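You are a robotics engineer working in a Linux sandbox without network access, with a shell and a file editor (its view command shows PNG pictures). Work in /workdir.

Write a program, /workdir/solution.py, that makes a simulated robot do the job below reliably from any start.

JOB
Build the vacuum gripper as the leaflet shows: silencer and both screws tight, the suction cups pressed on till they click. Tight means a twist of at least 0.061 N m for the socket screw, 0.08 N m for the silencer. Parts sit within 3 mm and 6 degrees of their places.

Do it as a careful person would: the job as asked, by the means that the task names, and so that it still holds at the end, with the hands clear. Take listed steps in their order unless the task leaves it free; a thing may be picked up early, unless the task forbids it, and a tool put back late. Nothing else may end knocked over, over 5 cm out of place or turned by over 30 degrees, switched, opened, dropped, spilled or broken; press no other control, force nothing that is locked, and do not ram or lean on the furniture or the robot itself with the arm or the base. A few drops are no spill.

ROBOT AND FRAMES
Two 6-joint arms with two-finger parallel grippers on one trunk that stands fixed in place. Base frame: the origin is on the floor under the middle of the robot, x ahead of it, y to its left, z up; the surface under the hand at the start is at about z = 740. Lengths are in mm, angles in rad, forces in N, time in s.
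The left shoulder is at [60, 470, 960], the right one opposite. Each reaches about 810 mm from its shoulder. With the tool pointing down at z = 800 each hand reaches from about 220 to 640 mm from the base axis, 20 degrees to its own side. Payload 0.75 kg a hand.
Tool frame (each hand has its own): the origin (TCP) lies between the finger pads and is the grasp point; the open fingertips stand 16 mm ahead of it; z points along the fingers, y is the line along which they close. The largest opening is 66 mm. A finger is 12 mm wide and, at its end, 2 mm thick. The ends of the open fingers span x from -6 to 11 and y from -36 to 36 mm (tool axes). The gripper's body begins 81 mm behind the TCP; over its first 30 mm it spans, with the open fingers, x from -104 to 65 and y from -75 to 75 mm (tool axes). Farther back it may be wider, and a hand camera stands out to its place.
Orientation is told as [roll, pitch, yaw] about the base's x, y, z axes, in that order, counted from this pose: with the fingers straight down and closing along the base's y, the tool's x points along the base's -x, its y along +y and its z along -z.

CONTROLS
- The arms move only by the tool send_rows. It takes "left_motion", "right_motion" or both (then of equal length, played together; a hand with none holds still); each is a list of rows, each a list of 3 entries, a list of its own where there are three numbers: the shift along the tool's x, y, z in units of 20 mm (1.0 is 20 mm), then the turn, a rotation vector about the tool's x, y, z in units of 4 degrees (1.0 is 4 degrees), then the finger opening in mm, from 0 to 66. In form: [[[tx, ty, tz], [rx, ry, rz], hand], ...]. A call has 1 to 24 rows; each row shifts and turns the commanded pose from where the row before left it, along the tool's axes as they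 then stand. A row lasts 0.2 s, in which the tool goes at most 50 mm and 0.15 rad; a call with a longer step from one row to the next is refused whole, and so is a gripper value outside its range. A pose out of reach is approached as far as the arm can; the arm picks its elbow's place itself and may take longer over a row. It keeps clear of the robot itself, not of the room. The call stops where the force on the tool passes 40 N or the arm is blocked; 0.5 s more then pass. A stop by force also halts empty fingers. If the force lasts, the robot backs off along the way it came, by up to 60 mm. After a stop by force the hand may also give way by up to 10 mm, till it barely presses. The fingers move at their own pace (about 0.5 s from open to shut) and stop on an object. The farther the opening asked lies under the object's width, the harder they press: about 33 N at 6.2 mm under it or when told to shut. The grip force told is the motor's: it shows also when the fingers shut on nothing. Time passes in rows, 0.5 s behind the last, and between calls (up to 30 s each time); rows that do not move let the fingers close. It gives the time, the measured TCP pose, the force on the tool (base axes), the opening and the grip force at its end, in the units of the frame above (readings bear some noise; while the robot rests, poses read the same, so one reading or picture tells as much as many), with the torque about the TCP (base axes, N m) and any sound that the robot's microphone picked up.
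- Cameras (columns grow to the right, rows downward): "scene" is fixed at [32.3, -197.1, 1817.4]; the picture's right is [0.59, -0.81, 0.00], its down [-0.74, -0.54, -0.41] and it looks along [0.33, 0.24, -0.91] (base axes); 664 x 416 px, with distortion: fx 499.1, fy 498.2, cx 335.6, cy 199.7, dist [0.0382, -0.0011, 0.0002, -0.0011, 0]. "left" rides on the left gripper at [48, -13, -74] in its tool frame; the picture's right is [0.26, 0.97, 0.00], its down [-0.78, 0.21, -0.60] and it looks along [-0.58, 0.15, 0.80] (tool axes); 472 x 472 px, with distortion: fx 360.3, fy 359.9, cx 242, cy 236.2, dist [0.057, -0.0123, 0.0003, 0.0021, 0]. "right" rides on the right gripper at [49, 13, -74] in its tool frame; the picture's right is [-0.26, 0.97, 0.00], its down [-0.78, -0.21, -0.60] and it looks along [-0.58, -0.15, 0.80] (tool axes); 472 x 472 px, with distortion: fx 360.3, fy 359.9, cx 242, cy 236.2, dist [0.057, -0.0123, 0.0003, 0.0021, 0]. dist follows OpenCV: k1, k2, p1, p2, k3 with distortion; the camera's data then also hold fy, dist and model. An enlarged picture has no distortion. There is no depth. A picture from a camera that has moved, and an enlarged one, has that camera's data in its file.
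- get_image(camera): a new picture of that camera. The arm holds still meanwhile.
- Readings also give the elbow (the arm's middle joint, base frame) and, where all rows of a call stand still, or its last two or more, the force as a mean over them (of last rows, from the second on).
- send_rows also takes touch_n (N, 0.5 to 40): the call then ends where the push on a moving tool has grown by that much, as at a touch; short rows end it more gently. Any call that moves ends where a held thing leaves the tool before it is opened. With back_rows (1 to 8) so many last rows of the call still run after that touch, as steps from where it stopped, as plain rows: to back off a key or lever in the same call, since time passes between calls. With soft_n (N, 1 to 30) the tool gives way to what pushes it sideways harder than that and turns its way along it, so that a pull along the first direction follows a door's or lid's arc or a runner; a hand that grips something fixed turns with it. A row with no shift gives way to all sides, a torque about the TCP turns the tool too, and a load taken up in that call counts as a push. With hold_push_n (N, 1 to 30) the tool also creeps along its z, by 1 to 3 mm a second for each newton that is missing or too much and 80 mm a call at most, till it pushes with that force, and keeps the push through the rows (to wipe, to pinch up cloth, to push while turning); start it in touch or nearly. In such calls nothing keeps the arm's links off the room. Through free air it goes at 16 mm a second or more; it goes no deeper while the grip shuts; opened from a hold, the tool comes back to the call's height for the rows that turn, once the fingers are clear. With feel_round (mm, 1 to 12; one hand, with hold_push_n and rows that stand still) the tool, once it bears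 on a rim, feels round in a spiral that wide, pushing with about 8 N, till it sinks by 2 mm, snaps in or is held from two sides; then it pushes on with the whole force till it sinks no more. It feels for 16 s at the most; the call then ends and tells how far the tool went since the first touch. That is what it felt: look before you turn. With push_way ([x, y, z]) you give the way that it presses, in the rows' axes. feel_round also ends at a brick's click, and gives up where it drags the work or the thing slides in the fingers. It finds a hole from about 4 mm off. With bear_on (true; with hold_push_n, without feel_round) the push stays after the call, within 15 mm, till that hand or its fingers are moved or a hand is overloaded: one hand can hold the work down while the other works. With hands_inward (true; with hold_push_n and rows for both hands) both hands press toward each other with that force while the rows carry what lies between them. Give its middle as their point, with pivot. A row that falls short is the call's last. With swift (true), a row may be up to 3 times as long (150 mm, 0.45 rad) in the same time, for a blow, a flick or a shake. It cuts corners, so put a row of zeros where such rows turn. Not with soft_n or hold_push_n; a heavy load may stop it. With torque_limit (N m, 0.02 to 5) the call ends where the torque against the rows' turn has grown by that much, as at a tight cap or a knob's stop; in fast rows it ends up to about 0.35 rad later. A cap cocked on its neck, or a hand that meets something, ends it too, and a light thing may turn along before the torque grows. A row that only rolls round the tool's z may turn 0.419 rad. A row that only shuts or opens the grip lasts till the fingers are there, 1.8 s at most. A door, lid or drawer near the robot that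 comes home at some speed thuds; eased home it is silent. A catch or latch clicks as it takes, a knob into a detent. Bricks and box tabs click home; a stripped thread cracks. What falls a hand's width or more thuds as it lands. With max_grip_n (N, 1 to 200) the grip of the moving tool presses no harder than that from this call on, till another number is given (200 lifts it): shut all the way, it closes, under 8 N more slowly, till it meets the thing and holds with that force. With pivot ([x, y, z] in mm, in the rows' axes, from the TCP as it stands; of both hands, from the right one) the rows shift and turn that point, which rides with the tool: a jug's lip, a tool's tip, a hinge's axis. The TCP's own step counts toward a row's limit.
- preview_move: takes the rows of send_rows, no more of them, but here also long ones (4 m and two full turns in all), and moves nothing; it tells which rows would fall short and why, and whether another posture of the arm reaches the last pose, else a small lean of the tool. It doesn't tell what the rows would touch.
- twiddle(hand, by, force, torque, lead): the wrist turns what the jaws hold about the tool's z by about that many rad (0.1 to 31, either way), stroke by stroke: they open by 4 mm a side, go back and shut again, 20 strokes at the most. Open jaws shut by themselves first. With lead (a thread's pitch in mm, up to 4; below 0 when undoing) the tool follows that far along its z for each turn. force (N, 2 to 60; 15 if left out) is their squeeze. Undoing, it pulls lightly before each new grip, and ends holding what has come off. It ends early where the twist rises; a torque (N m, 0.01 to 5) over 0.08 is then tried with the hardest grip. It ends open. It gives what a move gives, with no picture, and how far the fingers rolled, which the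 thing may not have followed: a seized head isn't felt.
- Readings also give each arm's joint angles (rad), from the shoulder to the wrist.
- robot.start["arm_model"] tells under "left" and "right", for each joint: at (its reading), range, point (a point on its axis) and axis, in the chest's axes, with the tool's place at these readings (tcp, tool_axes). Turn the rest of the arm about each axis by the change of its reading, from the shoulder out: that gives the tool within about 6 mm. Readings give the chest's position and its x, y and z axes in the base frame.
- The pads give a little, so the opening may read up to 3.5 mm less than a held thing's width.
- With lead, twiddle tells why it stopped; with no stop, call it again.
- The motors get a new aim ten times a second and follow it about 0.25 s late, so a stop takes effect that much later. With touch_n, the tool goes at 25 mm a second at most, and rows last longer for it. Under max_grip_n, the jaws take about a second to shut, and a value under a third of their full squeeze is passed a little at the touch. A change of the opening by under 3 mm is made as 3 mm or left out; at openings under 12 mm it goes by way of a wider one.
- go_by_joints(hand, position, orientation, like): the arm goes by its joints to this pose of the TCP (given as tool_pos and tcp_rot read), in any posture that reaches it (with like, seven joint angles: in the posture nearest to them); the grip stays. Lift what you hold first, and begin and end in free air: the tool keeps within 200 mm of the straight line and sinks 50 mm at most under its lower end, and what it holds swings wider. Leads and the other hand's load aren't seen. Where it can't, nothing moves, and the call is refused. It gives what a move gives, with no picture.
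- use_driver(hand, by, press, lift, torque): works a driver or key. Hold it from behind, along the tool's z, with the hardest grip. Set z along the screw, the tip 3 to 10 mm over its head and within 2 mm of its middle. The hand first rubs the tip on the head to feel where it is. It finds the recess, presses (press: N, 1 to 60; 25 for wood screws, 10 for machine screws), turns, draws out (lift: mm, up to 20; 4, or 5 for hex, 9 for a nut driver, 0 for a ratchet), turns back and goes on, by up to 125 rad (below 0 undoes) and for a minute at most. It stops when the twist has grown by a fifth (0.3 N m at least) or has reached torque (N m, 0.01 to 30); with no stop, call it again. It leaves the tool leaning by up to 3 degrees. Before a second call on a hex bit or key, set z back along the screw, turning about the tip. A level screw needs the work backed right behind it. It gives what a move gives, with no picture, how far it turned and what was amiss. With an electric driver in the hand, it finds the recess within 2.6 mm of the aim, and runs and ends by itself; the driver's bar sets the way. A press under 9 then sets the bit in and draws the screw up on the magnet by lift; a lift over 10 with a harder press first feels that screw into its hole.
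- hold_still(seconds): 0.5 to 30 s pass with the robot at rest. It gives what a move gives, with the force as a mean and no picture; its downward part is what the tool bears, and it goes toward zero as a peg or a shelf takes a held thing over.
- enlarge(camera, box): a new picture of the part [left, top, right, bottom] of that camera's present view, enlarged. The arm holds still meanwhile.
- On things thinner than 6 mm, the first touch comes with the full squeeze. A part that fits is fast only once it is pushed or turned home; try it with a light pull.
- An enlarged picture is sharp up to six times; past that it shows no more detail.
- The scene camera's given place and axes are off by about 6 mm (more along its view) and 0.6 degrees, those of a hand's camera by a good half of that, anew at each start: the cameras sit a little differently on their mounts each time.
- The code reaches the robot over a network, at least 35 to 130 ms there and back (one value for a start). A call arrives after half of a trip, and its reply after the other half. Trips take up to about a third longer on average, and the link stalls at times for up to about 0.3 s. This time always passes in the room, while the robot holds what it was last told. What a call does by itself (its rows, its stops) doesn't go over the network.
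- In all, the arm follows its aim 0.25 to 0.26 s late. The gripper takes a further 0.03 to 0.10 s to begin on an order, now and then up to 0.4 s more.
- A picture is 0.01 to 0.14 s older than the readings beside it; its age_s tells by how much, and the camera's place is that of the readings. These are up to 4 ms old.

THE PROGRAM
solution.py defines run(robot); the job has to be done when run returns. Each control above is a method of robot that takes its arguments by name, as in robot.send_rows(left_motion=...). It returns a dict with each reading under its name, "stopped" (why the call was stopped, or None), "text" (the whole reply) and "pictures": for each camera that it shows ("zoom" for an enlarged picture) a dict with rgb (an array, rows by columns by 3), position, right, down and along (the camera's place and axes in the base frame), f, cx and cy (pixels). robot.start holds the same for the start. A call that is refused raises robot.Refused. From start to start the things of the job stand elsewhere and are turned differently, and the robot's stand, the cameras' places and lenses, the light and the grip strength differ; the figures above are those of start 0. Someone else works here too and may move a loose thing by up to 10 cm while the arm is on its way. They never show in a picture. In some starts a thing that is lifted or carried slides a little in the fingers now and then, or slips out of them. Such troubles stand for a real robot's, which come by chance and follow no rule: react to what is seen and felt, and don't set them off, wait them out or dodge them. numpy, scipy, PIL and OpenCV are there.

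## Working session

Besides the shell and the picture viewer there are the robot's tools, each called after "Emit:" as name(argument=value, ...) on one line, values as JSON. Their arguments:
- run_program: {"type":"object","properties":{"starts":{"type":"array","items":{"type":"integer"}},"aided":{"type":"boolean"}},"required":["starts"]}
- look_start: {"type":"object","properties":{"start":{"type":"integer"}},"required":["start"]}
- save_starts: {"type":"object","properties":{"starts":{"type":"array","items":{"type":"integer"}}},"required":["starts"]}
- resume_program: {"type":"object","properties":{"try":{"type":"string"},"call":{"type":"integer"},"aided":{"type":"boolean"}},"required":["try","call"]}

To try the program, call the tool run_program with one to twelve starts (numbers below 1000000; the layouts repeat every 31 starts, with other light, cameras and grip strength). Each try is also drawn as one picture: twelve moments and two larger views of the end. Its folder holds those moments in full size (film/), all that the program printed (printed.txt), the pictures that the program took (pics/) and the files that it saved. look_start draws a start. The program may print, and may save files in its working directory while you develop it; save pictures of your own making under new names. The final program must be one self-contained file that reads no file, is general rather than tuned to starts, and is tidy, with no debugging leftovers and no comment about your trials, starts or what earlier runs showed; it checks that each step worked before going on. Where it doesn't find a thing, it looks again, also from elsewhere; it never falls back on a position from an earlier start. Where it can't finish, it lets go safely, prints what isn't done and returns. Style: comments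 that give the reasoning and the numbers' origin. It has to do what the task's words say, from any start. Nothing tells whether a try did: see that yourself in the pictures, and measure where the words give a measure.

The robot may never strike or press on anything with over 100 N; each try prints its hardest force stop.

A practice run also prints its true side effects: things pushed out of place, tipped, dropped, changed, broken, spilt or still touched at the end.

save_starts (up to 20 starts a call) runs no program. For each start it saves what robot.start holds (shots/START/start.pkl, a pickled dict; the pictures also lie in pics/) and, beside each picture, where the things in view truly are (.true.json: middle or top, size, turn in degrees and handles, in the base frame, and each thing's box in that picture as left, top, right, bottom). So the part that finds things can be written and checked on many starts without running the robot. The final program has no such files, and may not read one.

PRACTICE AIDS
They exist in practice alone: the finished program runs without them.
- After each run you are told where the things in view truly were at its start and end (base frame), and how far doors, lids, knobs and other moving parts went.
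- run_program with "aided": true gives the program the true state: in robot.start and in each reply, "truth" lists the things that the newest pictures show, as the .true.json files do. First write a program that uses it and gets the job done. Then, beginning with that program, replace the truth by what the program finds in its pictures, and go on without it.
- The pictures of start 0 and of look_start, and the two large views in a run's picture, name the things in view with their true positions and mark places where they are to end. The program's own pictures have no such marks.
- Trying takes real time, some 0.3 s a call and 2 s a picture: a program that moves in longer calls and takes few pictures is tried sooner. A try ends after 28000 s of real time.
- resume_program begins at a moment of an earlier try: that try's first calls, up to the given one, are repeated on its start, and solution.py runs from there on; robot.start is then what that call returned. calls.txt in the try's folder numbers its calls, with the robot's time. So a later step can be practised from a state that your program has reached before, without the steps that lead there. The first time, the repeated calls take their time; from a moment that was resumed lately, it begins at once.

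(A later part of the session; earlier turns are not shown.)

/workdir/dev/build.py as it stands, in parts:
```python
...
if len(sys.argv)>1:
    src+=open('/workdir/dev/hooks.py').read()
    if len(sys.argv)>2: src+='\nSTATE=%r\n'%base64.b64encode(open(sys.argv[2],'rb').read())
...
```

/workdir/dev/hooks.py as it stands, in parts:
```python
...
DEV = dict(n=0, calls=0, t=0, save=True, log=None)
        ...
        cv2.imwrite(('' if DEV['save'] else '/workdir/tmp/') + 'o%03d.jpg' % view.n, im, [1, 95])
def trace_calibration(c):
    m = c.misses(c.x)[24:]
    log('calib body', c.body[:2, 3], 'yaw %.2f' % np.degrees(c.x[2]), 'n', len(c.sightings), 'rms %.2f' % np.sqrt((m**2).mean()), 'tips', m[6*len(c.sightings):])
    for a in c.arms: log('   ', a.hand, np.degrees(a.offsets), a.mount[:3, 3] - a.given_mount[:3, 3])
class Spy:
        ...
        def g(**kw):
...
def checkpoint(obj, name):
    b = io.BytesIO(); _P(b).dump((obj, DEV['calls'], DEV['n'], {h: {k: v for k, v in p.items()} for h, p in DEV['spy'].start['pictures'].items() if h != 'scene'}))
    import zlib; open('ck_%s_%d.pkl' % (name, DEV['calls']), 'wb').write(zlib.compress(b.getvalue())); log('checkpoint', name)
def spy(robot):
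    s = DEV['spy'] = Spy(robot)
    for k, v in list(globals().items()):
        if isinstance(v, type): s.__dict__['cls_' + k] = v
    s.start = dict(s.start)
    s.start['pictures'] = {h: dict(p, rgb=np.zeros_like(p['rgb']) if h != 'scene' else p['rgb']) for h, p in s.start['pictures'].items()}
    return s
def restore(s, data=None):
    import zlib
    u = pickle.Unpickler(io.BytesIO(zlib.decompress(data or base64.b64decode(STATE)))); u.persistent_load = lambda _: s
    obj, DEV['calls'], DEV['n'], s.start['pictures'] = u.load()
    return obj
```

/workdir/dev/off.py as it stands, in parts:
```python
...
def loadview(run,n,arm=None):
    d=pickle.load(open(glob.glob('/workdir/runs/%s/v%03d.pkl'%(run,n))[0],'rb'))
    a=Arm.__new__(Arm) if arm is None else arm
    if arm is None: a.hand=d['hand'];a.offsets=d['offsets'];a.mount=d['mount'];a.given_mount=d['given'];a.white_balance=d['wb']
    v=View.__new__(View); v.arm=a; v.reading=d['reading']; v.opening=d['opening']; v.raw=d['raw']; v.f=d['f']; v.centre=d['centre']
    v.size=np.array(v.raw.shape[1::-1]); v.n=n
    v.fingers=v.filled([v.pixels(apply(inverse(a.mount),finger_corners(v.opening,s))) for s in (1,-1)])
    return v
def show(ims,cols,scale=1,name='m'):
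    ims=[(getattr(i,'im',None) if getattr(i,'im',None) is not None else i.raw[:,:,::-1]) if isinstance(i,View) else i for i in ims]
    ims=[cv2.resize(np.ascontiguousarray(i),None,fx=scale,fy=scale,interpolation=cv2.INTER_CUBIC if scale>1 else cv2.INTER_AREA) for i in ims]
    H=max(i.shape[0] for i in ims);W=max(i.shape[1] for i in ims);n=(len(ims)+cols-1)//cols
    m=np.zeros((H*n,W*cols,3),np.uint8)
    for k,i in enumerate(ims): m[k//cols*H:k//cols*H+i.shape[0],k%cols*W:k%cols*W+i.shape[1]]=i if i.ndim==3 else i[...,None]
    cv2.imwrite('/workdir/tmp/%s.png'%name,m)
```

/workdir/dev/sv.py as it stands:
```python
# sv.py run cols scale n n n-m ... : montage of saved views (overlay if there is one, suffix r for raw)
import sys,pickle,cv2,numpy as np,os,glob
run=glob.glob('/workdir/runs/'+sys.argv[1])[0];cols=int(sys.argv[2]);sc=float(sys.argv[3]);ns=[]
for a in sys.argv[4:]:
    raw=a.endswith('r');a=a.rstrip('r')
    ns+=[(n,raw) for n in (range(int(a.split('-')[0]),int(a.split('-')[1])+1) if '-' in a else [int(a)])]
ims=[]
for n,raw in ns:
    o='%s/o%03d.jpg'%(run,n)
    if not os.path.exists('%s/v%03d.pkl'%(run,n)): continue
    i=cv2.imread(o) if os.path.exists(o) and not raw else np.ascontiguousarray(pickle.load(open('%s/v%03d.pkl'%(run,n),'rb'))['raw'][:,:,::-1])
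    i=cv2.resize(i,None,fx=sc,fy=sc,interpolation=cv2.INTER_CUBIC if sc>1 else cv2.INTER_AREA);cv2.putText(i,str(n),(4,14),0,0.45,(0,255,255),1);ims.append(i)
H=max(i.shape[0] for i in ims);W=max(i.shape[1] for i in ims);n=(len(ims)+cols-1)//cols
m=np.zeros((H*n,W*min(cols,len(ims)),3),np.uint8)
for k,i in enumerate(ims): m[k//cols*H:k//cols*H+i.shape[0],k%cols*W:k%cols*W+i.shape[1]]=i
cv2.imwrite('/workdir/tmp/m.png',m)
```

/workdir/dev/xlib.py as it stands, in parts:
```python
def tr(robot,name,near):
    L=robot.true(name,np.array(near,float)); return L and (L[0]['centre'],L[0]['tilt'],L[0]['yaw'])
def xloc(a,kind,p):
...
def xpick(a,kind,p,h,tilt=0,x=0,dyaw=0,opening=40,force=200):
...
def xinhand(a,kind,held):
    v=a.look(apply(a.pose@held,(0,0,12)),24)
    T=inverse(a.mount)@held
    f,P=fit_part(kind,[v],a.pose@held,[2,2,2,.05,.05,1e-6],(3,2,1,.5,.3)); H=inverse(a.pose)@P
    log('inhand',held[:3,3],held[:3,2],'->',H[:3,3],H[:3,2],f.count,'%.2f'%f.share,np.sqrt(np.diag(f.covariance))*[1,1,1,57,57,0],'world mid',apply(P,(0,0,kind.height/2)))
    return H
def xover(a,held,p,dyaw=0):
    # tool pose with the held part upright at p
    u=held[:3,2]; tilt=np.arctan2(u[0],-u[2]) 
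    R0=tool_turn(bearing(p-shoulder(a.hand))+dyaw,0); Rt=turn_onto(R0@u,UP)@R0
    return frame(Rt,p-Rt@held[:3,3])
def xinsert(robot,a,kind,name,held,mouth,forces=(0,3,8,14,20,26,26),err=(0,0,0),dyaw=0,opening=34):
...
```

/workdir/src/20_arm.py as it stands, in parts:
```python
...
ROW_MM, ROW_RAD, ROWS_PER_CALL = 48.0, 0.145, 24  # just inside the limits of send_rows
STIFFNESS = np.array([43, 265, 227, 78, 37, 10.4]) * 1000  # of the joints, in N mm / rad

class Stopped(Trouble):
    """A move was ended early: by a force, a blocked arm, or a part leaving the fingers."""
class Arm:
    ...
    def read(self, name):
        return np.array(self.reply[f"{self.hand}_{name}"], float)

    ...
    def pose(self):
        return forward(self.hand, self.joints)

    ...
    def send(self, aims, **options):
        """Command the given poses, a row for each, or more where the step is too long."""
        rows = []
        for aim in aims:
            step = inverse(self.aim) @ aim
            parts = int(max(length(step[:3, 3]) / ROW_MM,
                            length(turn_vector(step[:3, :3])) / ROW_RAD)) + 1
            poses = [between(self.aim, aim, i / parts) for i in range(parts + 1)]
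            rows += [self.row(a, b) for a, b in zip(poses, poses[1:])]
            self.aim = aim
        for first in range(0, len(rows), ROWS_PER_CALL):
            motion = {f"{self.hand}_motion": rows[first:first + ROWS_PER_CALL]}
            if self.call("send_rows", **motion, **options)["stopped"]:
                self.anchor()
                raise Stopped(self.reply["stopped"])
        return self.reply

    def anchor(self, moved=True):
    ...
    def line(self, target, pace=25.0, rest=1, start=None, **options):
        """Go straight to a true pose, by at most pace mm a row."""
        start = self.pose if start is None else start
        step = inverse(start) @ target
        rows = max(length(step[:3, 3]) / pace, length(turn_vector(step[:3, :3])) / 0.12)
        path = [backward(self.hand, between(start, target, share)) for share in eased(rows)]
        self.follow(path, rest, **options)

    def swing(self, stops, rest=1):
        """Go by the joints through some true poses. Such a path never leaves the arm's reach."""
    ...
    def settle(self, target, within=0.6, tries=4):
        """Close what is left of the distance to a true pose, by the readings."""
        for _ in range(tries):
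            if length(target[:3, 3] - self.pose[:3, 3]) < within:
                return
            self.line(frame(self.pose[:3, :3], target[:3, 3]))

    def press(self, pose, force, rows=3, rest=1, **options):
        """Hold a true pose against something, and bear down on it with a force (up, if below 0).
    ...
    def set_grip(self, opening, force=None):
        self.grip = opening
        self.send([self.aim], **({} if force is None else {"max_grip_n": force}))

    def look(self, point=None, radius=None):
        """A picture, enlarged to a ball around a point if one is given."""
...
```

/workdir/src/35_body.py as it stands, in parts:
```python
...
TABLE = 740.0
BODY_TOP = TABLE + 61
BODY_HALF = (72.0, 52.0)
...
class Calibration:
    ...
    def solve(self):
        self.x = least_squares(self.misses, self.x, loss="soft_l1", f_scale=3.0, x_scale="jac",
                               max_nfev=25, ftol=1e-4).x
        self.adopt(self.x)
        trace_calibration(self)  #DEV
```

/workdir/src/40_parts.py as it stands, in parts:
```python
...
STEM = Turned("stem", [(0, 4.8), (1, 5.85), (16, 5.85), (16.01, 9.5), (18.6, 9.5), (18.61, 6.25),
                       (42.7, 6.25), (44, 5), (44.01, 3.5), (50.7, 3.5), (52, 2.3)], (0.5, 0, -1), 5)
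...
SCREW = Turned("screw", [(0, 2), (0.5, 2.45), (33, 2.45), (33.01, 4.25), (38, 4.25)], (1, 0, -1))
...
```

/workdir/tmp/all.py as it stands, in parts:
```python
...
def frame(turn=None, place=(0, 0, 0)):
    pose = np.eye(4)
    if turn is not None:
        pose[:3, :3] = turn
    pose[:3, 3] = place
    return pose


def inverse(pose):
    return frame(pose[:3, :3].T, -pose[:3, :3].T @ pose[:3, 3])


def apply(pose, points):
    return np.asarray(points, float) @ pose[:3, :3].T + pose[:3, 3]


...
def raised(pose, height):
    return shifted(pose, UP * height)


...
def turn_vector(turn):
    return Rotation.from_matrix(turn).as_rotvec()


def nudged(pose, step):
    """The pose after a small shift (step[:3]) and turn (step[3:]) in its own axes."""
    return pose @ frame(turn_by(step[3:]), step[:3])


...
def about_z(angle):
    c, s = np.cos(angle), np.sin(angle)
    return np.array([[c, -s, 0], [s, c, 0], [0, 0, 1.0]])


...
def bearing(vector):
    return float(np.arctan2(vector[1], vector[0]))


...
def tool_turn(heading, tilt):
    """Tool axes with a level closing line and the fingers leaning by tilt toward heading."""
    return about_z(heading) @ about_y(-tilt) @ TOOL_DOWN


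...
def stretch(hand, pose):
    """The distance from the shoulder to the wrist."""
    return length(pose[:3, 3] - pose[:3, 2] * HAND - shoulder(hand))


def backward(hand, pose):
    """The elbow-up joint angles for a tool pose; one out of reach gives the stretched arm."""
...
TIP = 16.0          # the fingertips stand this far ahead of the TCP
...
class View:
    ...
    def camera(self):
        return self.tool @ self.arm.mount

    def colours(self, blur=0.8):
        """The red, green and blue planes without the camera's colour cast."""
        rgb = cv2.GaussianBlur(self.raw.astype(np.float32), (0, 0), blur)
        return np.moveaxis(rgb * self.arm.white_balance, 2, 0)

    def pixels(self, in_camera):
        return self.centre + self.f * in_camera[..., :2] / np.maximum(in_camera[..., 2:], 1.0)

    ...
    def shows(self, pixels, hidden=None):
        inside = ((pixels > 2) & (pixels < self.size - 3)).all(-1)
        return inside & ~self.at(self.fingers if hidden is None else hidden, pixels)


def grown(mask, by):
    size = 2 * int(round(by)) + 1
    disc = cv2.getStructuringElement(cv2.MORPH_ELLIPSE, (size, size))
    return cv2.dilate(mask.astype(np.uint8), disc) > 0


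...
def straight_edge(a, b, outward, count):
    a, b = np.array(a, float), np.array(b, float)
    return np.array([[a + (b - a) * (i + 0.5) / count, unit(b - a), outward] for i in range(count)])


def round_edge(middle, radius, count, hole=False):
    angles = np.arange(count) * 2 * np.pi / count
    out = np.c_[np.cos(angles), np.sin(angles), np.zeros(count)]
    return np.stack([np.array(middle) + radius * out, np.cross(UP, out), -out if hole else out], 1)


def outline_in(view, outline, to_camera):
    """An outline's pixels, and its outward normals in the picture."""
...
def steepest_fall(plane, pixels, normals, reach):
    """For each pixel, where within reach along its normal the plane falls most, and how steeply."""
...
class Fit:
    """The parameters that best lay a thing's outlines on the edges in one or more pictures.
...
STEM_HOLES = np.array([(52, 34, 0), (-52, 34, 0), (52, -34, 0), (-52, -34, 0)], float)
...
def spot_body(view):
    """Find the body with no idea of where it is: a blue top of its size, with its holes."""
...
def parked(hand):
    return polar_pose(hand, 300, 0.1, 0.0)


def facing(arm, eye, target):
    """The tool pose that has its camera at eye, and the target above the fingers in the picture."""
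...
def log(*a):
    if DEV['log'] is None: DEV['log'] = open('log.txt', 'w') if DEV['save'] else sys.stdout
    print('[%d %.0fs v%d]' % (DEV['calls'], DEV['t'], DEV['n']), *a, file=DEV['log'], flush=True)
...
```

```bash
cd /workdir && cat > dev/lg.sh <<'EOF'
#!/bin/bash
# compact log: merges verbose call lines
sed -E 's/  > send_ro [lr] [0-9]+ +\[[^]]*\]//; s/ Tz [-0-9.]+//; s/ +/ /g' /workdir/runs/$1/log.txt | awk '/^\[[0-9]+ [0-9]+s v[0-9]+\] F \[/{sub(/^\[[^]]*\]/,""); p=$0; next} {print $0 p; p=""}' | cut -c1-${2:-260}
EOF
chmod +x dev/lg.sh; dev/lg.sh 015*; python3 dev/sv.py 015* 4 0.6 30-44
```

```text
[83 223s v29] [[ 361.86 -150.76 801. ]
 [ 361.97 -46.76 801. ]
 [ 429.86 -150.83 801. ]
 [ 429.97 -46.83 801. ]]
[85 227s v30] loc stem [362.32 12.29 737.39] 78 0.93
[95 238s v30] at grasp [-0.03 -1.6 -0.64]
[96 240s v30] grip 11.0 32.6
[103 251s v30] stretch 499.64077456475013
[104 251s v31] inhand [ 0.49 0. 41.37] [ 0.01 0. -1. ] -> [ 2.35 0.75 44.68] [-0.12 -0.07 -0.99] 31 0.63 [0.09 0.08 0.33 0.21 0.3 0. ] world mid [ 432.43 -151.13 828.42]
[104 251s v31] hover [ 0.76 -0.4 5. ] ([429.0, -153.0, 833.0], 1, 138.0)
[105 252s v31] F 0 foot [ 0.4 0.31 -1.99] rot [-0.01 -0.34 0.29] F [2.3, 1.2, 3.4] w 11.0 33.0 
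[106 254s v31] F 3 foot [ 0.29 -0.35 -5.79] rot [ 0.05 -0.08 0.28] F [3.3, 0.7, 4.1] w 11.0 33.1 
[107 255s v31] F 8 foot [ -0.55 -1.22 -13.78] rot [0.06 0.22 0.41] F [5.2, 4.1, 3.6] w 11.0 33.1 
[108 256s v31] F 14 foot [ -0.01 -0.7 -16.18] rot [ 0.06 -0.13 0.12] F [5.8, 4.4, 19.2] w 11.0 32.5 
[109 258s v31] F 20 foot [ -0.01 -0.39 -18.58] rot [ 0.05 -0.45 0.1 ] F [7.8, 4.0, 21.1] w 11.0 32.3 
[110 259s v31] F 26 foot [ -0.7 -1.36 -22.37] rot [ 0.02 -0.29 0.17] F [4.8, 2.5, 24.1] w 11.0 32.9 
[111 260s v31] F 26 foot [ -0.58 -1.43 -22.47] rot [ 0. -0.33 0.2 ] F [5.3, 3.8, 30.9] w 11.0 33.0 
[112 260s v32] inhand [ 0.49 0. 41.37] [ 0.01 0. -1. ] -> [-1.9 0.14 40.26] [-0.02 0.03 -1. ] 3 0.11 [0.87 0.81 1.83 2.11 1.86 0. ] world mid [ 431.1 -149.62 805.61]
[112 260s v32] ([429.0, -152.0, 812.0], 0, 140.0)
[113 262s v32] relaxed [ -0.91 -0.68 -21.39] F [-3.8, -5.4, -1.6] w 11.0 33.2 
[114 263s v32] opened [ -0.93 1.04 -20.56]
[116 265s v33] ([429.0, -152.0, 812.0], 0, 140.0)
[117 268s v33] checkpoint s1
[119 271s v34] loc stem [553.96 287.89 741.12] 96 0.96
[128 283s v34] at grasp [-0.12 -0.04 -0.12]
[129 284s v34] grip 11.0 33.1
[133 293s v34] stretch 564.5932348276542
[134 293s v35] inhand [18.27 0. 38.59] [-0.39 0. -0.92] -> [17.51 0.08 38.33] [-0.39 0. -0.92] 60 0.86 [0.12 0.04 0.14 0.13 0.22 0. ] world mid [430.51 -47.16 833.05]
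[134 293s v35] hover [0.05 0.04 5.51] ([429.0, -49.0, 833.0], 0, -85.0)
[135 294s v35] F 0 foot [ 1.09 -0.68 -0.3 ] rot [ 0.19 -0.3 0.13] F [0.7, -0.1, 7.2] w 11.0 33.2 
[136 296s v35] F 3 foot [-0.2 1.92 -7.25] rot [-0.34 0.28 -0.05] F [-2.2, 4.0, 0.4] w 11.0 33.0 
[137 297s v35] F 8 foot [ -0.7 3.23 -13.74] rot [-0.35 0.5 -0.06] F [5.4, -6.1, 6.4] w 11.0 33.1 
[138 298s v35] F 14 foot [ -0.87 3.57 -15.14] rot [-0.36 0.59 -0.18] F [6.8, -8.3, 17.8] w 11.0 33.2 
[139 300s v35] F 20 foot [ -1.45 4.03 -16.74] rot [-0.34 0.65 0.07] F [11.2, -12.9, 18.9] w 11.0 32.8 
[140 301s v35] F 26 foot [ -2.77 6.19 -20.62] rot [-0.2 1.25 -0.28] F [7.4, -9.2, 25.1] w 11.0 33.0 
[141 303s v35] F 26 foot [ -2.58 6.2 -20.72] rot [-0.27 1.21 -0.19] F [9.6, -12.2, 28.3] w 11.0 32.1 
[142 303s v36] inhand [18.27 0. 38.59] [-0.39 0. -0.92] -> [16.43 0.17 39.17] [-0.35 0.08 -0.94] 5 0.06 [0.44 0.16 0.4 0.42 1.91 0. ] world mid [429.82 -40.46 806.34]
[142 303s v36] ([428.0, -47.0, 812.0], 3, -87.0)
[143 304s v36] relaxed [ -2.57 5.32 -20.43] F [-8.2, 13.0, -0.4] w 11.0 33.2 
[144 305s v36] opened [ 1.19 0. -16.48]
[146 307s v37] ([429.0, -48.0, 812.0], 0, -87.0)
[146 307s v37] checkpoint s2
[150 321s v38] loc stem [334.98 334.39 740.27] 38 1.00 F [1.3, -1.2, 4.1] w 37.0 0.0 {'left hand out of reach, approached as far as the arm can': 'row 13 (row 13: joint 4, 6 at its end (1 is at the shoulder); short by 2.0 mm and 0.07 rad)'}
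[160 333s v38] at grasp [ 0.22 1.22 -1.59] F [2.3, 0.5, 3.2] w 37.0 0.1 {'left hand out of reach, approached as far as the arm can': 'row 1 (row 1: joint 4, 6 at its end (1 is at the shoulder); short by 5.0 mm and 0.035 rad)'}
[161 334s v38] grip 10.6 32.7
[168 353s v38] stretch 566.0868860932443 F [0.9, 1.7, -5.3] w 10.6 33.2 {'left hand out of reach, approached as far as the arm can': 'row 7 (row 7: joint 6 at its end (1 is at the shoulder); short by 10.0 mm and 0.017 rad)'}
[169 353s v39] inhand [25.63 0. 29.39] [-0.64 0.17 -0.75] -> [25.29 -0.04 30.15] [-0.62 0.01 -0.79] 74 0.82 [0.12 0.06 0.09 0.15 0.19 0. ] world mid [ 358.68 -152.59 831.26]
[169 353s v39] hover [0.57 0.02 4.98] ([357.0, -155.0, 832.0], 9, -92.0)
[170 354s v39] F 0 foot [ 1.21 -0.25 -0.1 ] rot [-0.17 -0.5 0.14] F [0.3, -0.5, 6.3] w 11.0 33.2 
[171 356s v39] F 3 foot [ 0.93 1.85 -5.22] rot [-0.06 0.03 0.22] F [1.6, -4.4, 2.5] w 11.0 32.7 
[172 357s v39] F 8 foot [ 0.94 3.21 -7.97] rot [-0.43 0.39 0.06] F [0.0, 2.8, 11.1] w 11.0 32.8 
[173 358s v39] F 14 foot [ 1.26 3.74 -8.88] rot [-0.46 0.49 -0.08] F [4.0, -7.7, 17.2] w 11.0 33.2 
[174 360s v39] F 20 foot [ 0.87 6.04 -11.34] rot [-0.6 1.08 -0.03] F [5.4, -11.1, 19.4] w 11.0 32.2 
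[175 361s v39] F 26 foot [ 0.88 7.05 -12.36] rot [-0.73 1.25 -0.55] F [9.7, -21.8, 23.3] w 11.0 33.6 
[176 362s v39] F 26 foot [ 0.97 7.17 -12.74] rot [-0.81 1.22 -0.43] F [10.0, -22.8, 25.4] w 11.0 33.3 
[177 362s v40] inhand [25.63 0. 29.39] [-0.64 0.17 -0.75] -> [23.19 -2.39 28.39] [-0.62 0.13 -0.77] 16 0.18 [0.34 0.27 0.23 0.6 0.41 0. ] world mid [ 359.93 -146.46 816.1 ]
[177 362s v40] ([357.0, -151.0, 817.0], 11, -98.0)
[178 364s v40] relaxed [ 0.77 4.55 -12.55] F [-3.5, 9.4, -1.9] w 11.0 33.2 
[179 365s v40] opened [ 0.87 1.58 -10.78]
[181 367s v41] ([361.0, -152.0, 812.0], 0, -101.0)
[181 367s v41] checkpoint s3
[183 371s v42] loc stem [225.57 188.67 739.92] 86 0.91
[193 382s v42] at grasp [-1.6 2.29 25.18] F [-1.0, 0.3, 2.3] w 37.0 0.1 {'left hand out of reach, approached as far as the arm can': "row 1 (row 1: the arm would meet the robot's body; short by 7.0 mm and 0.017 rad)"}
[194 383s v42] grip 0.0 25.6
[201 395s v42] stretch 571.1677340343585
[202 395s v43] inhand [12.11 0. 66.49] [-0.19 -0. -0.98] -> [13.27 -1.18 63.97] [-0.21 -0.01 -0.98] 23 0.29 [0.26 0.31 0.94 2.14 1.92 0. ] world mid [361.4 -45.06 830.76]
[202 395s v43] hover [0.98 1.54 1.49] ([429.0, -48.0, 812.0], 0, -87.0)
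[203 397s v43] F 0 foot [ 3.12 -1.76 -1.7 ] rot [ 0.09 -0.23 0.01] F [2.1, -3.2, 1.3] w 0.0 25.6 
[204 398s v43] F 3 foot [ 1.18 1.41 -8.71] rot [0.09 0.34 0.01] F [2.0, -3.4, 2.0] w 0.0 25.5 
[205 400s v43] F 8 foot [ -1.26 6.06 -21.68] rot [-0.24 1.58 0.18] F [0.3, 0.8, -0.1] w 0.0 26.2 
[206 401s v43] F 14 foot [ -5.85 14.01 -46.62] rot [-0.24 3.44 0.18] F [-1.4, 2.3, 0.9] w 0.0 26.0 
[207 402s v43] F 20 foot [ -4.37 12.69 -50.06] rot [-0.31 2.46 0.06] F [-3.1, 6.1, 31.4] w 0.0 25.9 
```

View /workdir/tmp/m.png

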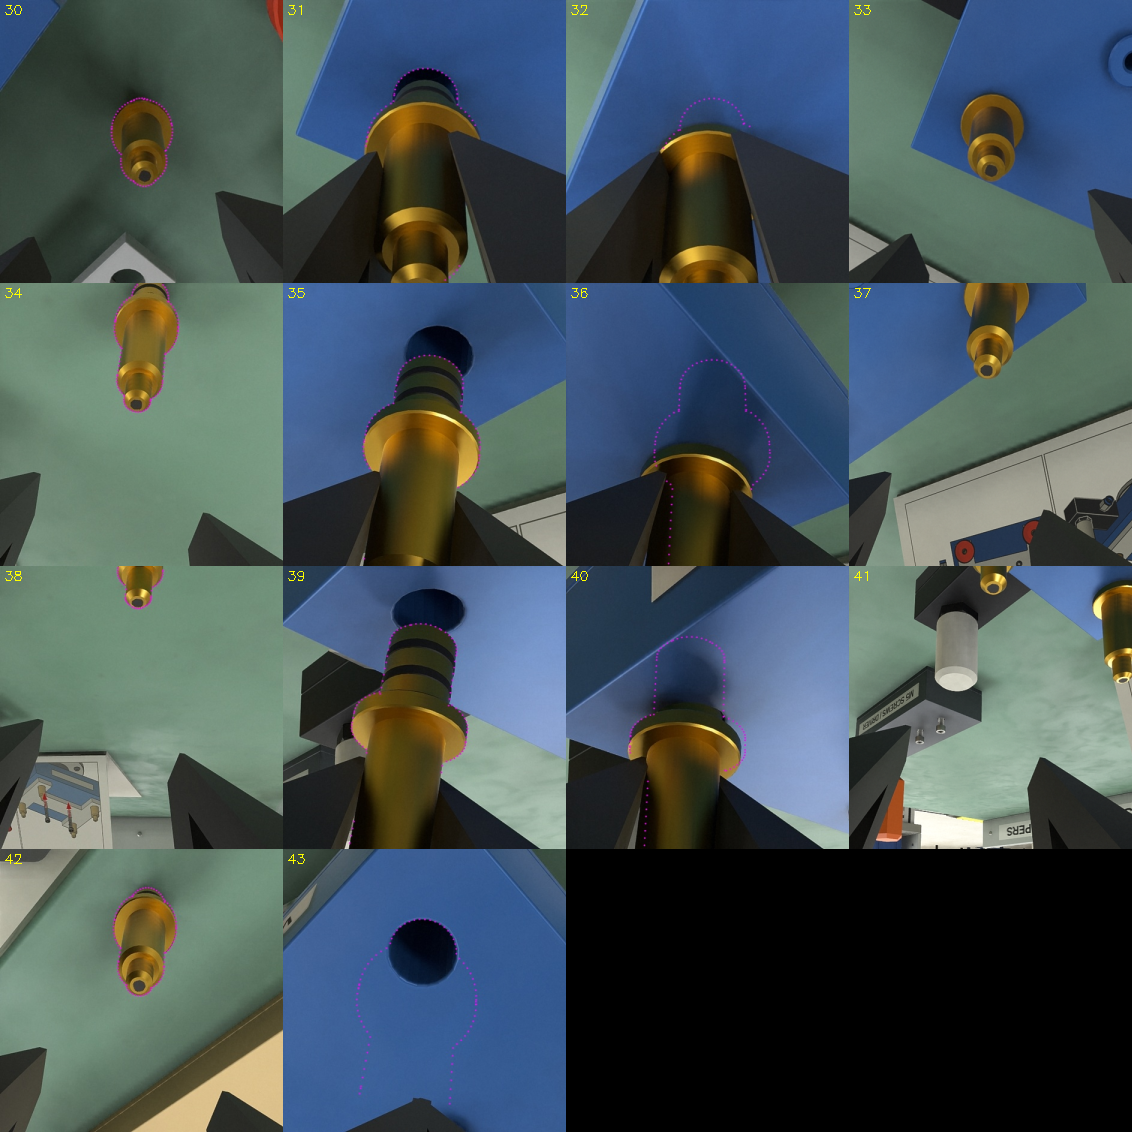

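```bash
cd /workdir
cat > tmp/a.py <<'EOF'
exec(open('/workdir/dev/off.py').read())
V={n:loadview('013*',n) for n in range(23,40)}
def shapefit(views,planef,make,p0,pose0s,reaches=(3,2,1,.6)):
    p=np.array(p0,float); X=np.zeros((len(views),6)); starts=[inverse(v.camera)@P for v,P in zip(views,pose0s)]; planes=[planef(v) for v in views]
    for it in range(3):
        found=[]
        for i,v in enumerate(views):
            E=make(p); f=Fit(lambda x:[(v,planes[i],grown(v.fingers,3),nudged(starts[i],x))],lambda _:E,[5,5,5,.05,.05,.1],reaches,start=X[i]); X[i]=f.x
            if it<2: v.im=None
            px,nn=outline_in(v,E,nudged(starts[i],f.x)); sp,fall=steepest_fall(planes[i],px,nn,3); ok=(fall>4)&v.shows(sp,grown(v.fingers,4)); found.append((ok,sp[ok],nn[ok]))
        def res(y):
            E=make(y[:len(p)])
            return np.concatenate([((v.pixels(apply(nudged(s,x),E[ok,0]))-sp)*nn).sum(1) for v,s,x,(ok,sp,nn) in zip(views,starts,y[len(p):].reshape(-1,6),found)]+[(y[:len(p)]-p0)*.01])
        r=least_squares(res,np.r_[p,X.ravel()],loss='cauchy',f_scale=.5,x_scale='jac'); p=r.x[:len(p)]; X=r.x[len(p):].reshape(-1,6)
    print(p,'mad px',np.median(abs(r.fun)))
    for v,s,x in zip(views,starts,X): print('  ',(v.camera@nudged(s,x))[:3,3],(v.camera@nudged(s,x))[:3,2])
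def keeper(p):
    xo,xi,hy,sy,rh,rs,xs=p; E=[]
    for s in (1,-1):
        E+=[straight_edge((s*xo,-hy,0),(s*xo,hy,0),(s,0,0),30),straight_edge((-xi,s*sy,0),(xi,s*sy,0),(0,s,0),26),round_edge((s*xs,0,0),rs,14,True)]
        for t in (1,-1): E+=[straight_edge((s*xi,t*hy,0),(s*xo,t*hy,0),(0,t,0),9),straight_edge((s*xi,t*sy,0),(s*xi,t*hy,0),(-s,0,0),10),round_edge((s*52,t*34,0),rh,24,True)]
    return np.concatenate(E)
shapefit([V[26],V[27]],lambda v:v.colours()[0],keeper,[65,39,47,15,7,2.75,24],[frame(about_z(-np.pi/2),(441,99,761))]*2)
def body(p):
    return np.concatenate([straight_edge((-p[0],s*p[1],p[4]),(p[0],s*p[1],p[4]),(0,s,0),40) for s in (1,-1)]+[straight_edge((s*p[0],-p[1],p[4]),(s*p[0],p[1],p[4]),(s,0,0),30) for s in (1,-1)]+[round_edge(h,p[2],24,True) for h in STEM_HOLES]+[round_edge((s*24,0,p[5]),p[3],12,True) for s in (1,-1)])
for run,b in (('012_start0',(395.9,-98.6)),('012_start27',(548.7,-155.8))):
    W=[loadview(run,n) for n in range(13,23)]
    for w in W:
        l=loadview(run,22 if w.arm.hand=='right' else 17)
    P=[w.camera@s[1] if (s:=spot_body(w)) else None for w in W]
    W=[w for w,q in zip(W,P) if q is not None];P=[q for q in P if q is not None]
    shapefit(W,blueness,body,[72,52,6,2.35,0,3],P,(1,.6))
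show([V[26],V[27],V[37]],3)
EOF
python3 tmp/a.py | grep -v '^   \[[35]'
```

```text
[64.9  39.06 46.83 14.89  6.73  2.88 24.01] mad px 0.08300247455122625
   [441.14  99.61 761.75] [-0. -0.  1.]
   [440.48  99.82 761.27] [0. 0. 1.]
[71.98 51.94  6.    2.35 -0.02  2.71] mad px 0.10761184076343673
   [402.37 -95.22 803.54] [-0.01 -0.    1.  ]
   [402.56 -94.6  803.23] [-0.01 -0.01  1.  ]
   [401.33 -95.74 802.8 ] [-0.   -0.01  1.  ]
   [401.04 -96.29 802.61] [-0.   -0.01  1.  ]
   [401.93 -95.18 803.18] [-0.01 -0.01  1.  ]
[72.01 51.96  5.95  2.39 -0.02  2.81] mad px 0.11358993073662618
   [ 524.97 -154.79  804.47] [0.01 0.01 1.  ]
   [ 548.9  -157.63  804.22] [-0.  0.  1.]
   [ 548.72 -159.77  811.31] [-0.01  0.01  1.  ]
   [ 552.81 -157.28  809.05] [-0.01  0.01  1.  ]
   [ 550.21 -157.57  805.02] [-0.01  0.    1.  ]
   [ 545.73 -159.37  794.54] [0.   0.02 1.  ]
   [ 545.46 -158.51  797.91] [0.   0.01 1.  ]
   [ 547.64 -151.73  802.09] [ 0. -0.  1.]
   [ 550.07 -155.77  801.62] [-0. -0.  1.]
   [ 548.29 -157.    799.98] [-0.    0.01  1.  ]
```

View /workdir/tmp/m.png

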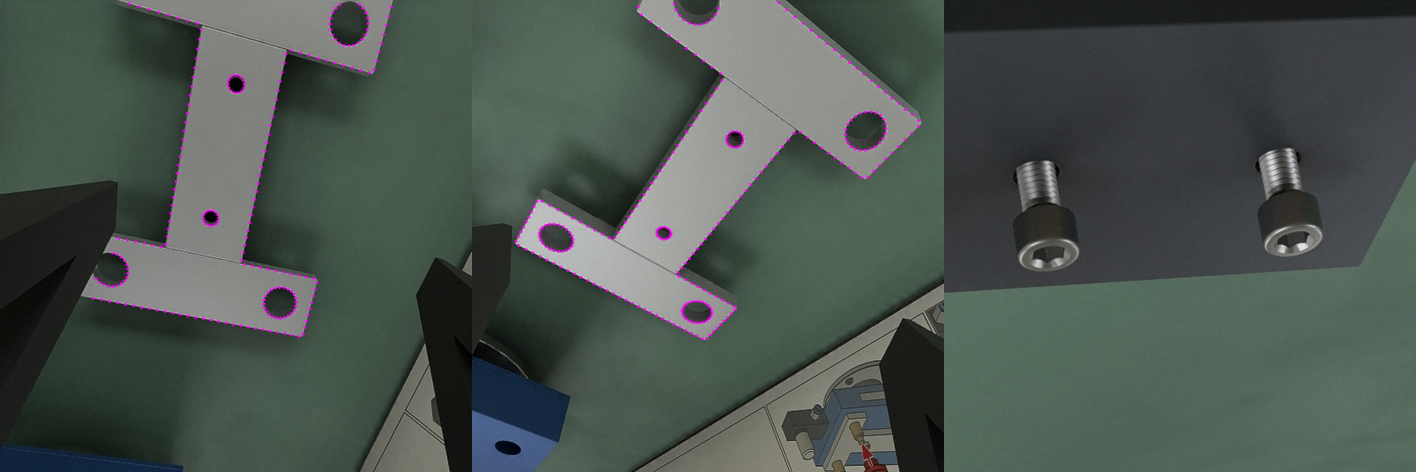

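```bash
cd /workdir && sed -i 's/BODY_TOP = TABLE + 61/BODY_TOP = TABLE + 61.5/' src/35_body.py && python3 - <<'EOF'
s=open('src/20_arm.py').read()
s=s.replace('''                raise Stopped(self.reply["stopped"])
''','''                raise Stopped(self.reply["stopped"])
        trace_send(self)  #DEV
''').replace('78, 37, 10.4','78, 80, 10.4')
open('src/20_arm.py','w').write(s)
s=open('src/40_parts.py').read()
s+='''def keeper_edges():
    """The top of the H-shaped keeper: two crossbars joined by a spine along x."""
    z, edges = KEEPER_THICKNESS, []
    for s in (1, -1):
        edges += [straight_edge((s * 65, -47, z), (s * 65, 47, z), (s, 0, 0), 30),
                  straight_edge((-39, s * 15, z), (39, s * 15, z), (0, s, 0), 26),
                  round_edge((s * 24, 0, z), 2.9, 14, hole=True)]
        for t in (1, -1):
            edges += [straight_edge((s * 39, t * 47, z), (s * 65, t * 47, z), (0, t, 0), 9),
                      straight_edge((s * 39, t * 15, z), (s * 39, t * 47, z), (-s, 0, 0), 10),
                      round_edge((s * 52, t * 34, z), 6.75, 24, hole=True)]
    return np.concatenate(edges)


KEEPER_THICKNESS = 8.0
KEEPER_EDGES = keeper_edges()


'''
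open('src/40_parts.py','w').write(s)
s=open('dev/hooks.py').read()
s=s.replace('def trace_calibration','''def trace_send(a):
    if DEV['save']:
        with open('sends.pkl', 'ab') as f: pickle.dump((DEV['calls'], a.hand, backward(a.hand, a.aim), a.reading, a.way, a.read('contact_force'), a.read('ft_torque'), a.opening), f)
def trace_calibration''')
open('dev/hooks.py','w').write(s)
s=open('dev/xlib.py').read()
s=s.replace("(L[0]['centre'],L[0]['tilt'],L[0]['yaw'])","(L[0]['centre'],L[0]['tilt'],L[0]['yaw'],L[0].get('foot_top_z'))")
s+='''
def xkeeper(v,guess,spread=(8,8,2,.01,.01,.1),reaches=(6,4,2,1,.6)):
    plane=v.colours()[0]; T=inverse(v.camera)@guess
    f=Fit(lambda x:[(v,plane,grown(v.fingers,3),nudged(T,x))],lambda _:KEEPER_EDGES,spread,reaches); P=nudged(guess,f.x)
    log('keeper',P[:3,3],np.degrees(bearing(P[:3,0])),P[:3,2],f.count,'%.2f'%f.share,'x',f.x*[1,1,1,57,57,57]); return P
'''
open('dev/xlib.py','w').write(s)
EOF
cat > tmp/x.py <<'EOF'
def run(robot):
    robot=spy(robot); c=restore(robot); L,R=c.arms; c.solve()
    H=sorted(apply(c.body,STEM_HOLES).tolist(),key=lambda p:(p[0]>395,p[1]>-100)); H=np.array(H)
    held=xpick(L,STEM,(225,188.5,740.5),48,tilt=.2,x=2,opening=36,dyaw=-1.0)
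    if L.opening<5: return
    xinsert(robot,L,STEM,'brass stem',held,H[1],err=(2,0,0),forces=(0,3,3,6,6))
    checkpoint(c,'s4'); a=L
    K=frame(about_z(-np.pi/2),(441,99,752.5)); Rt=tool_turn(-np.pi/2,.55)
    a.grip=50; a.swing([facing(a,np.array([400,150,960.]),K[:3,3])]); K=xkeeper(a.look(K[:3,3],95),K)
    Rt=tool_turn(bearing(K[:3,0]),.55); g=frame(Rt,apply(K,(4,0,-3))-Rt@(3.3,0,TIP))
    a.swing([raised(g,50)]); a.line(raised(g,22)); a.settle(raised(g,22)); a.line(g,pace=12); a.settle(g); log('at grasp',a.pose[:3,3]-g[:3,3],np.degrees(turn_vector(g[:3,:3].T@a.pose[:3,:3])))
    held=inverse(a.pose)@K
    a.set_grip(0); a.line(raised(a.pose,120),pace=20); log(a.opening)
    held=inverse(a.pose)@xkeeper(a.look(),a.pose@held,(2,2,2,.05,.05,.05),(3,2,1,.5)); log(tr(robot,'keeper',(0,0)))
    T0=raised(c.body,3)@inverse(held)
    a.swing([raised(T0,65)]); T=raised(T0,39); a.line(T); a.settle(T); log('stretch',stretch('left',T),np.degrees(turn_vector(T[:3,:3].T@a.pose[:3,:3])))
    v=a.look(); xkeeper(v,a.pose@held,(2,2,2,.05,.05,.05),(3,2,1,.5)); log(tr(robot,'keeper',(0,0)))
    checkpoint((c,held),'k1')
    robot.verbose=True
    for z in (30,22,14,6,0):
        a.line(raised(T0,z),pace=5,start=T,free=False); T=raised(T0,z); log('z',z,(a.pose@held)[:3,3]-raised(c.body,3)[:3,3])
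    for F in (4,8,0):
        a.press(T0,F); log('F',F,(a.pose@held)[:3,3]-raised(c.body,3)[:3,3])
    robot.verbose=False
    a.look(); log(tr(robot,'keeper',(0,0)))
    a.set_grip(40); a.line(raised(a.pose,70)); a.swing([facing(a,np.array([330,10,1000.]),c.body[:3,3])]); xkeeper(a.look(c.body[:3,3],95),raised(c.body,3)); log(tr(robot,'keeper',(0,0)))
    a.swing([parked('left')]); checkpoint(c,'k2')
    a=R; held=xpick(a,SCREW,(480.7,-376.2,744.3)+np.array([0,33,0]),49.5,opening=24,dyaw=.8)
    xinhand(a,SCREW,held); log(tr(robot,'socket screw',a.pose[:3,3]))
    mouth=apply(c.body,(24,0,11)); T0=xover(a,held,mouth)
    a.swing([raised(T0,60)]); T=raised(T0,4); a.line(T); a.settle(T)
    xinhand(a,SCREW,held); log('hover',apply(a.pose,held[:3,3])-mouth,tr(robot,'socket screw',mouth))
    checkpoint((c,held),'sc1')
EOF
cat dev/xlib.py tmp/x.py > tmp/xx.py; python3 dev/build.py tmp/xx.py runs/015_start0/ck_s3_181.pkl
```

```text
(no output)
```

Emit:
resume_program(try="015_start0", call=181, aided=true)

```text
start 0: the program ran to its end; ended at 481 s after 83 calls; force stops 0; side effects: vg screw0 is still touched; vg screw0 does not stay where it was left; picture: runs/016_start0/film.png
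truly, at the start (base frame, mm): brass stem middle [553.0, 286.0, 766.0], turned -51.0 degrees; brass stem middle [224.0, 187.0, 766.0], turned 107.0 degrees; brass stem middle [360.0, 11.0, 766.0], turned 155.0 degrees; brass stem middle [336.0, 332.0, 766.0], turned -69.0 degrees; keeper middle [440.0, 98.0, 756.0], turned -90.0 degrees; suction cup middle [299.0, 21.0, 754.0], turned -154.0 degrees; suction cup middle [307.0, -134.0, 754.0], turned 48.0 degrees; suction cup middle [328.0, -470.0, 754.0], turned -114.0 degrees; silencer middle [245.0, 46.0, 761.0], turned -133.0 degrees; silencer block middle [270.0, -200.0, 747.0], turned -90.0 degrees; stem board middle [310.0, 170.0, 751.0], turned -90.0 degrees; leaflet middle [638.0, -12.0, 873.0], turned -98.0 degrees; peg board middle [310.0, -360.0, 747.0], turned -90.0 degrees; hex driver middle [479.0, -428.0, 807.0], turned -91.0 degrees; screw block middle [480.0, -389.0, 755.0], turned -91.0 degrees
truly, at the end (base frame, mm): brass stem middle [361.0, -48.0, 812.0], turned 165.0 degrees; brass stem middle [429.0, -152.0, 812.0], turned 143.0 degrees; brass stem middle [361.0, -152.0, 812.0], turned -78.0 degrees; keeper middle [395.0, -100.0, 809.0], turned -90.0 degrees; suction cup middle [299.0, 21.0, 754.0], turned -154.0 degrees; suction cup middle [307.0, -134.0, 754.0], turned 48.0 degrees; socket screw middle [395.0, -124.0, 836.0], turned -106.0 degrees; silencer middle [395.0, -212.0, 806.0], turned -155.0 degrees; silencer block middle [270.0, -200.0, 747.0], turned -90.0 degrees; keeper rest middle [440.0, 99.0, 746.0], turned -90.0 degrees; leaflet middle [638.0, -12.0, 873.0], turned -98.0 degrees; peg board middle [310.0, -360.0, 747.0], turned -90.0 degrees; screw block middle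 [480.0, -389.0, 755.0], turned -91.0 degrees; hex driver middle [480.0, -427.0, 807.0], turned -91.0 degrees; stem board middle [310.0, 170.0, 751.0], turned -90.0 degrees
```

```bash
cd /workdir && dev/lg.sh 016* | tail -n +4; python3 dev/sv.py 016* 4 0.75 44-52
```

```text
[183 371s v42] loc stem [225.28 189.24 740.18] 86 0.91
[193 384s v42] at grasp [ 1.22 -0.87 1.75]
[194 385s v42] grip 10.8 32.6
[201 397s v42] stretch 567.370673824425
[202 397s v43] inhand [12.3 0. 48.66] [-0.21 0.01 -0.98] -> [16.24 -1.19 47.08] [-0.41 0.05 -0.91] 34 0.45 [0.06 0.14 0.28 0.28 0.19 0. ] world mid [364. -47.62 830.99]
[202 397s v43] hover [1.58 0.2 3.37] ([362.0, -48.0, 831.0], 1, 164.0, [805.0, 857.0])
[203 398s v43] F 0 foot [ 1.94 -0.15 -0.46] rot [ 0.17 -0.02 -0.03] F [-2.9, 3.6, 3.6] w 10.8 32.7 
[204 399s v43] F 3 foot [ 1.64 0. -1.25] rot [0.15 0.04 0.01] F [-0.6, 2.3, 7.8] w 10.8 33.7 
[205 401s v43] F 3 foot [ 1.24 0.74 -7.55] rot [0.15 0.25 0.01] F [2.3, -5.0, 2.5] w 10.8 32.8 
[206 402s v43] F 6 foot [ 0.22 2.01 -14.44] rot [0.16 0.51 0.03] F [2.3, -4.7, 2.9] w 10.8 33.2 
[207 404s v43] F 6 foot [ 0.64 1.35 -15.65] rot [ 0.2 0.34 -0.02] F [0.0, -2.1, 11.9] w 10.8 33.0 
[208 404s v44] inhand [12.3 0. 48.66] [-0.21 0.01 -0.98] -> [12.85 -0.38 49. ] [-0.32 0.04 -0.95] 32 0.45 [0.15 0.42 0.28 0.94 0.39 0. ] world mid [364.38 -47.25 811.21]
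[208 404s v44] ([361.0, -48.0, 812.0], 0, 163.0, [786.0, 838.0])
[209 405s v44] relaxed [ 0.7 1.13 -15.45] F [0.5, -2.3, -0.6] w 10.8 32.8 
[210 406s v44] opened [ 1.18 1.3 -15.34]
[212 408s v45] ([361.0, -48.0, 812.0], 0, 163.0, [786.0, 838.0])
[212 408s v45] checkpoint s4
[214 410s v46] keeper [440.33 99.9 752.86] -90.37825279737366 [0. 0. 1.] 231 0.99 x [-0.9 -0.67 0.36 -0.27 -0. -0.38]
[222 422s v46] at grasp [ 0.46 -0.24 0.08] [-0.17 -0.26 0.05]
[224 426s v46] 29.3
[225 426s v47] keeper [443.05 101.51 867.89] -89.9676603857205 [ 0.01 -0. 1. ] 93 0.89 x [-0.06 0.61 -0.08 0.18 -0.1 -0.11]
[225 426s v47] ([442.0, 100.0, 871.0], 1, -90.0, [866.0, 876.0])
[231 434s v47] stretch 574.8207579469527 [-0.19 0.68 -0.03]
[232 434s v48] keeper [395.24 -96.49 842.51] -89.90181482357325 [-0. -0.01 1. ] 91 0.88 x [-0.35 -0.04 0.12 0. 0.16 0.02]
[232 434s v48] ([394.0, -99.0, 847.0], 1, -90.0, [842.0, 851.0])
[232 434s v48] checkpoint k1
[233 436s v48] z 30 [ 0.09 0.76 32.67] F [-0.1, -0.1, 1.0] w 29.3 33.0 
[234 438s v48] z 22 [-1.36 0.12 24.88] F [-0.4, -0.6, 1.0] w 29.3 32.9 
[235 440s v48] z 14 [-0.35 1.82 14.48] F [-6.7, 6.8, -0.2] w 29.3 32.8 
[236 442s v48] z 6 [-0.55 0.1 9.39] F [1.4, -0.3, 1.1] w 29.3 32.7 
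[237 443s v48] z 0 [-0.11 0.64 3.22] F [1.5, 0.5, 4.9] w 29.3 33.2 
[238 444s v48] F 4 [-0.18 0.71 3.1 ] F [2.8, -2.8, 7.9] w 29.3 33.1 
[239 446s v48] F 8 [0.03 0.59 3.1 ] F [5.9, -5.8, 13.2] w 29.3 33.0 
[240 447s v48] F 0 [-0.17 1.3 4.59] F [-3.8, 6.1, -2.4] w 29.3 33.2 
[241 447s v49] ([394.0, -99.0, 813.0], 0, -90.0, [809.0, 818.0])
[245 452s v50] keeper [395.81 -98.41 804.17] -90.3047194488091 [0. 0. 1.] 211 0.82 x [-0.29 -0.09 -0.33 -0.11 -0.05 -0.25]
[245 452s v50] ([395.0, -100.0, 809.0], 0, -90.0, [805.0, 813.0])
[246 456s v50] checkpoint k2
[257 472s v50] at grasp [0.97 0.69 0.91]
[258 473s v50] grip 6.7 33.0
[260 475s v51] inhand [ 1.02 0. 50.41] [ 0. -0. -1.] -> [ 1.53 0.43 47.63] [ 0.01 -0.01 -1. ] 25 0.74 [0.3 0.35 1.12 0.24 0.33 0. ] world mid [ 484.56 -344.47 872.76]
[260 475s v51] ([485.0, -345.0, 869.0], 0, -88.0, [850.0, 888.0])
[264 481s v52] inhand [ 1.02 0. 50.41] [ 0. -0. -1.] -> [ 0.1 -0.26 51.38] [ 0.01 0.01 -1. ] 14 0.38 [0.35 0.48 1.4 0.26 0.56 0. ] world mid [ 396.18 -122.48 834.22]
[264 481s v52] hover [-0.28 -0.33 3.7 ] ([395.0, -124.0, 836.0], 0, -106.0, [817.0, 855.0])
[264 481s v52] checkpoint sc1
```

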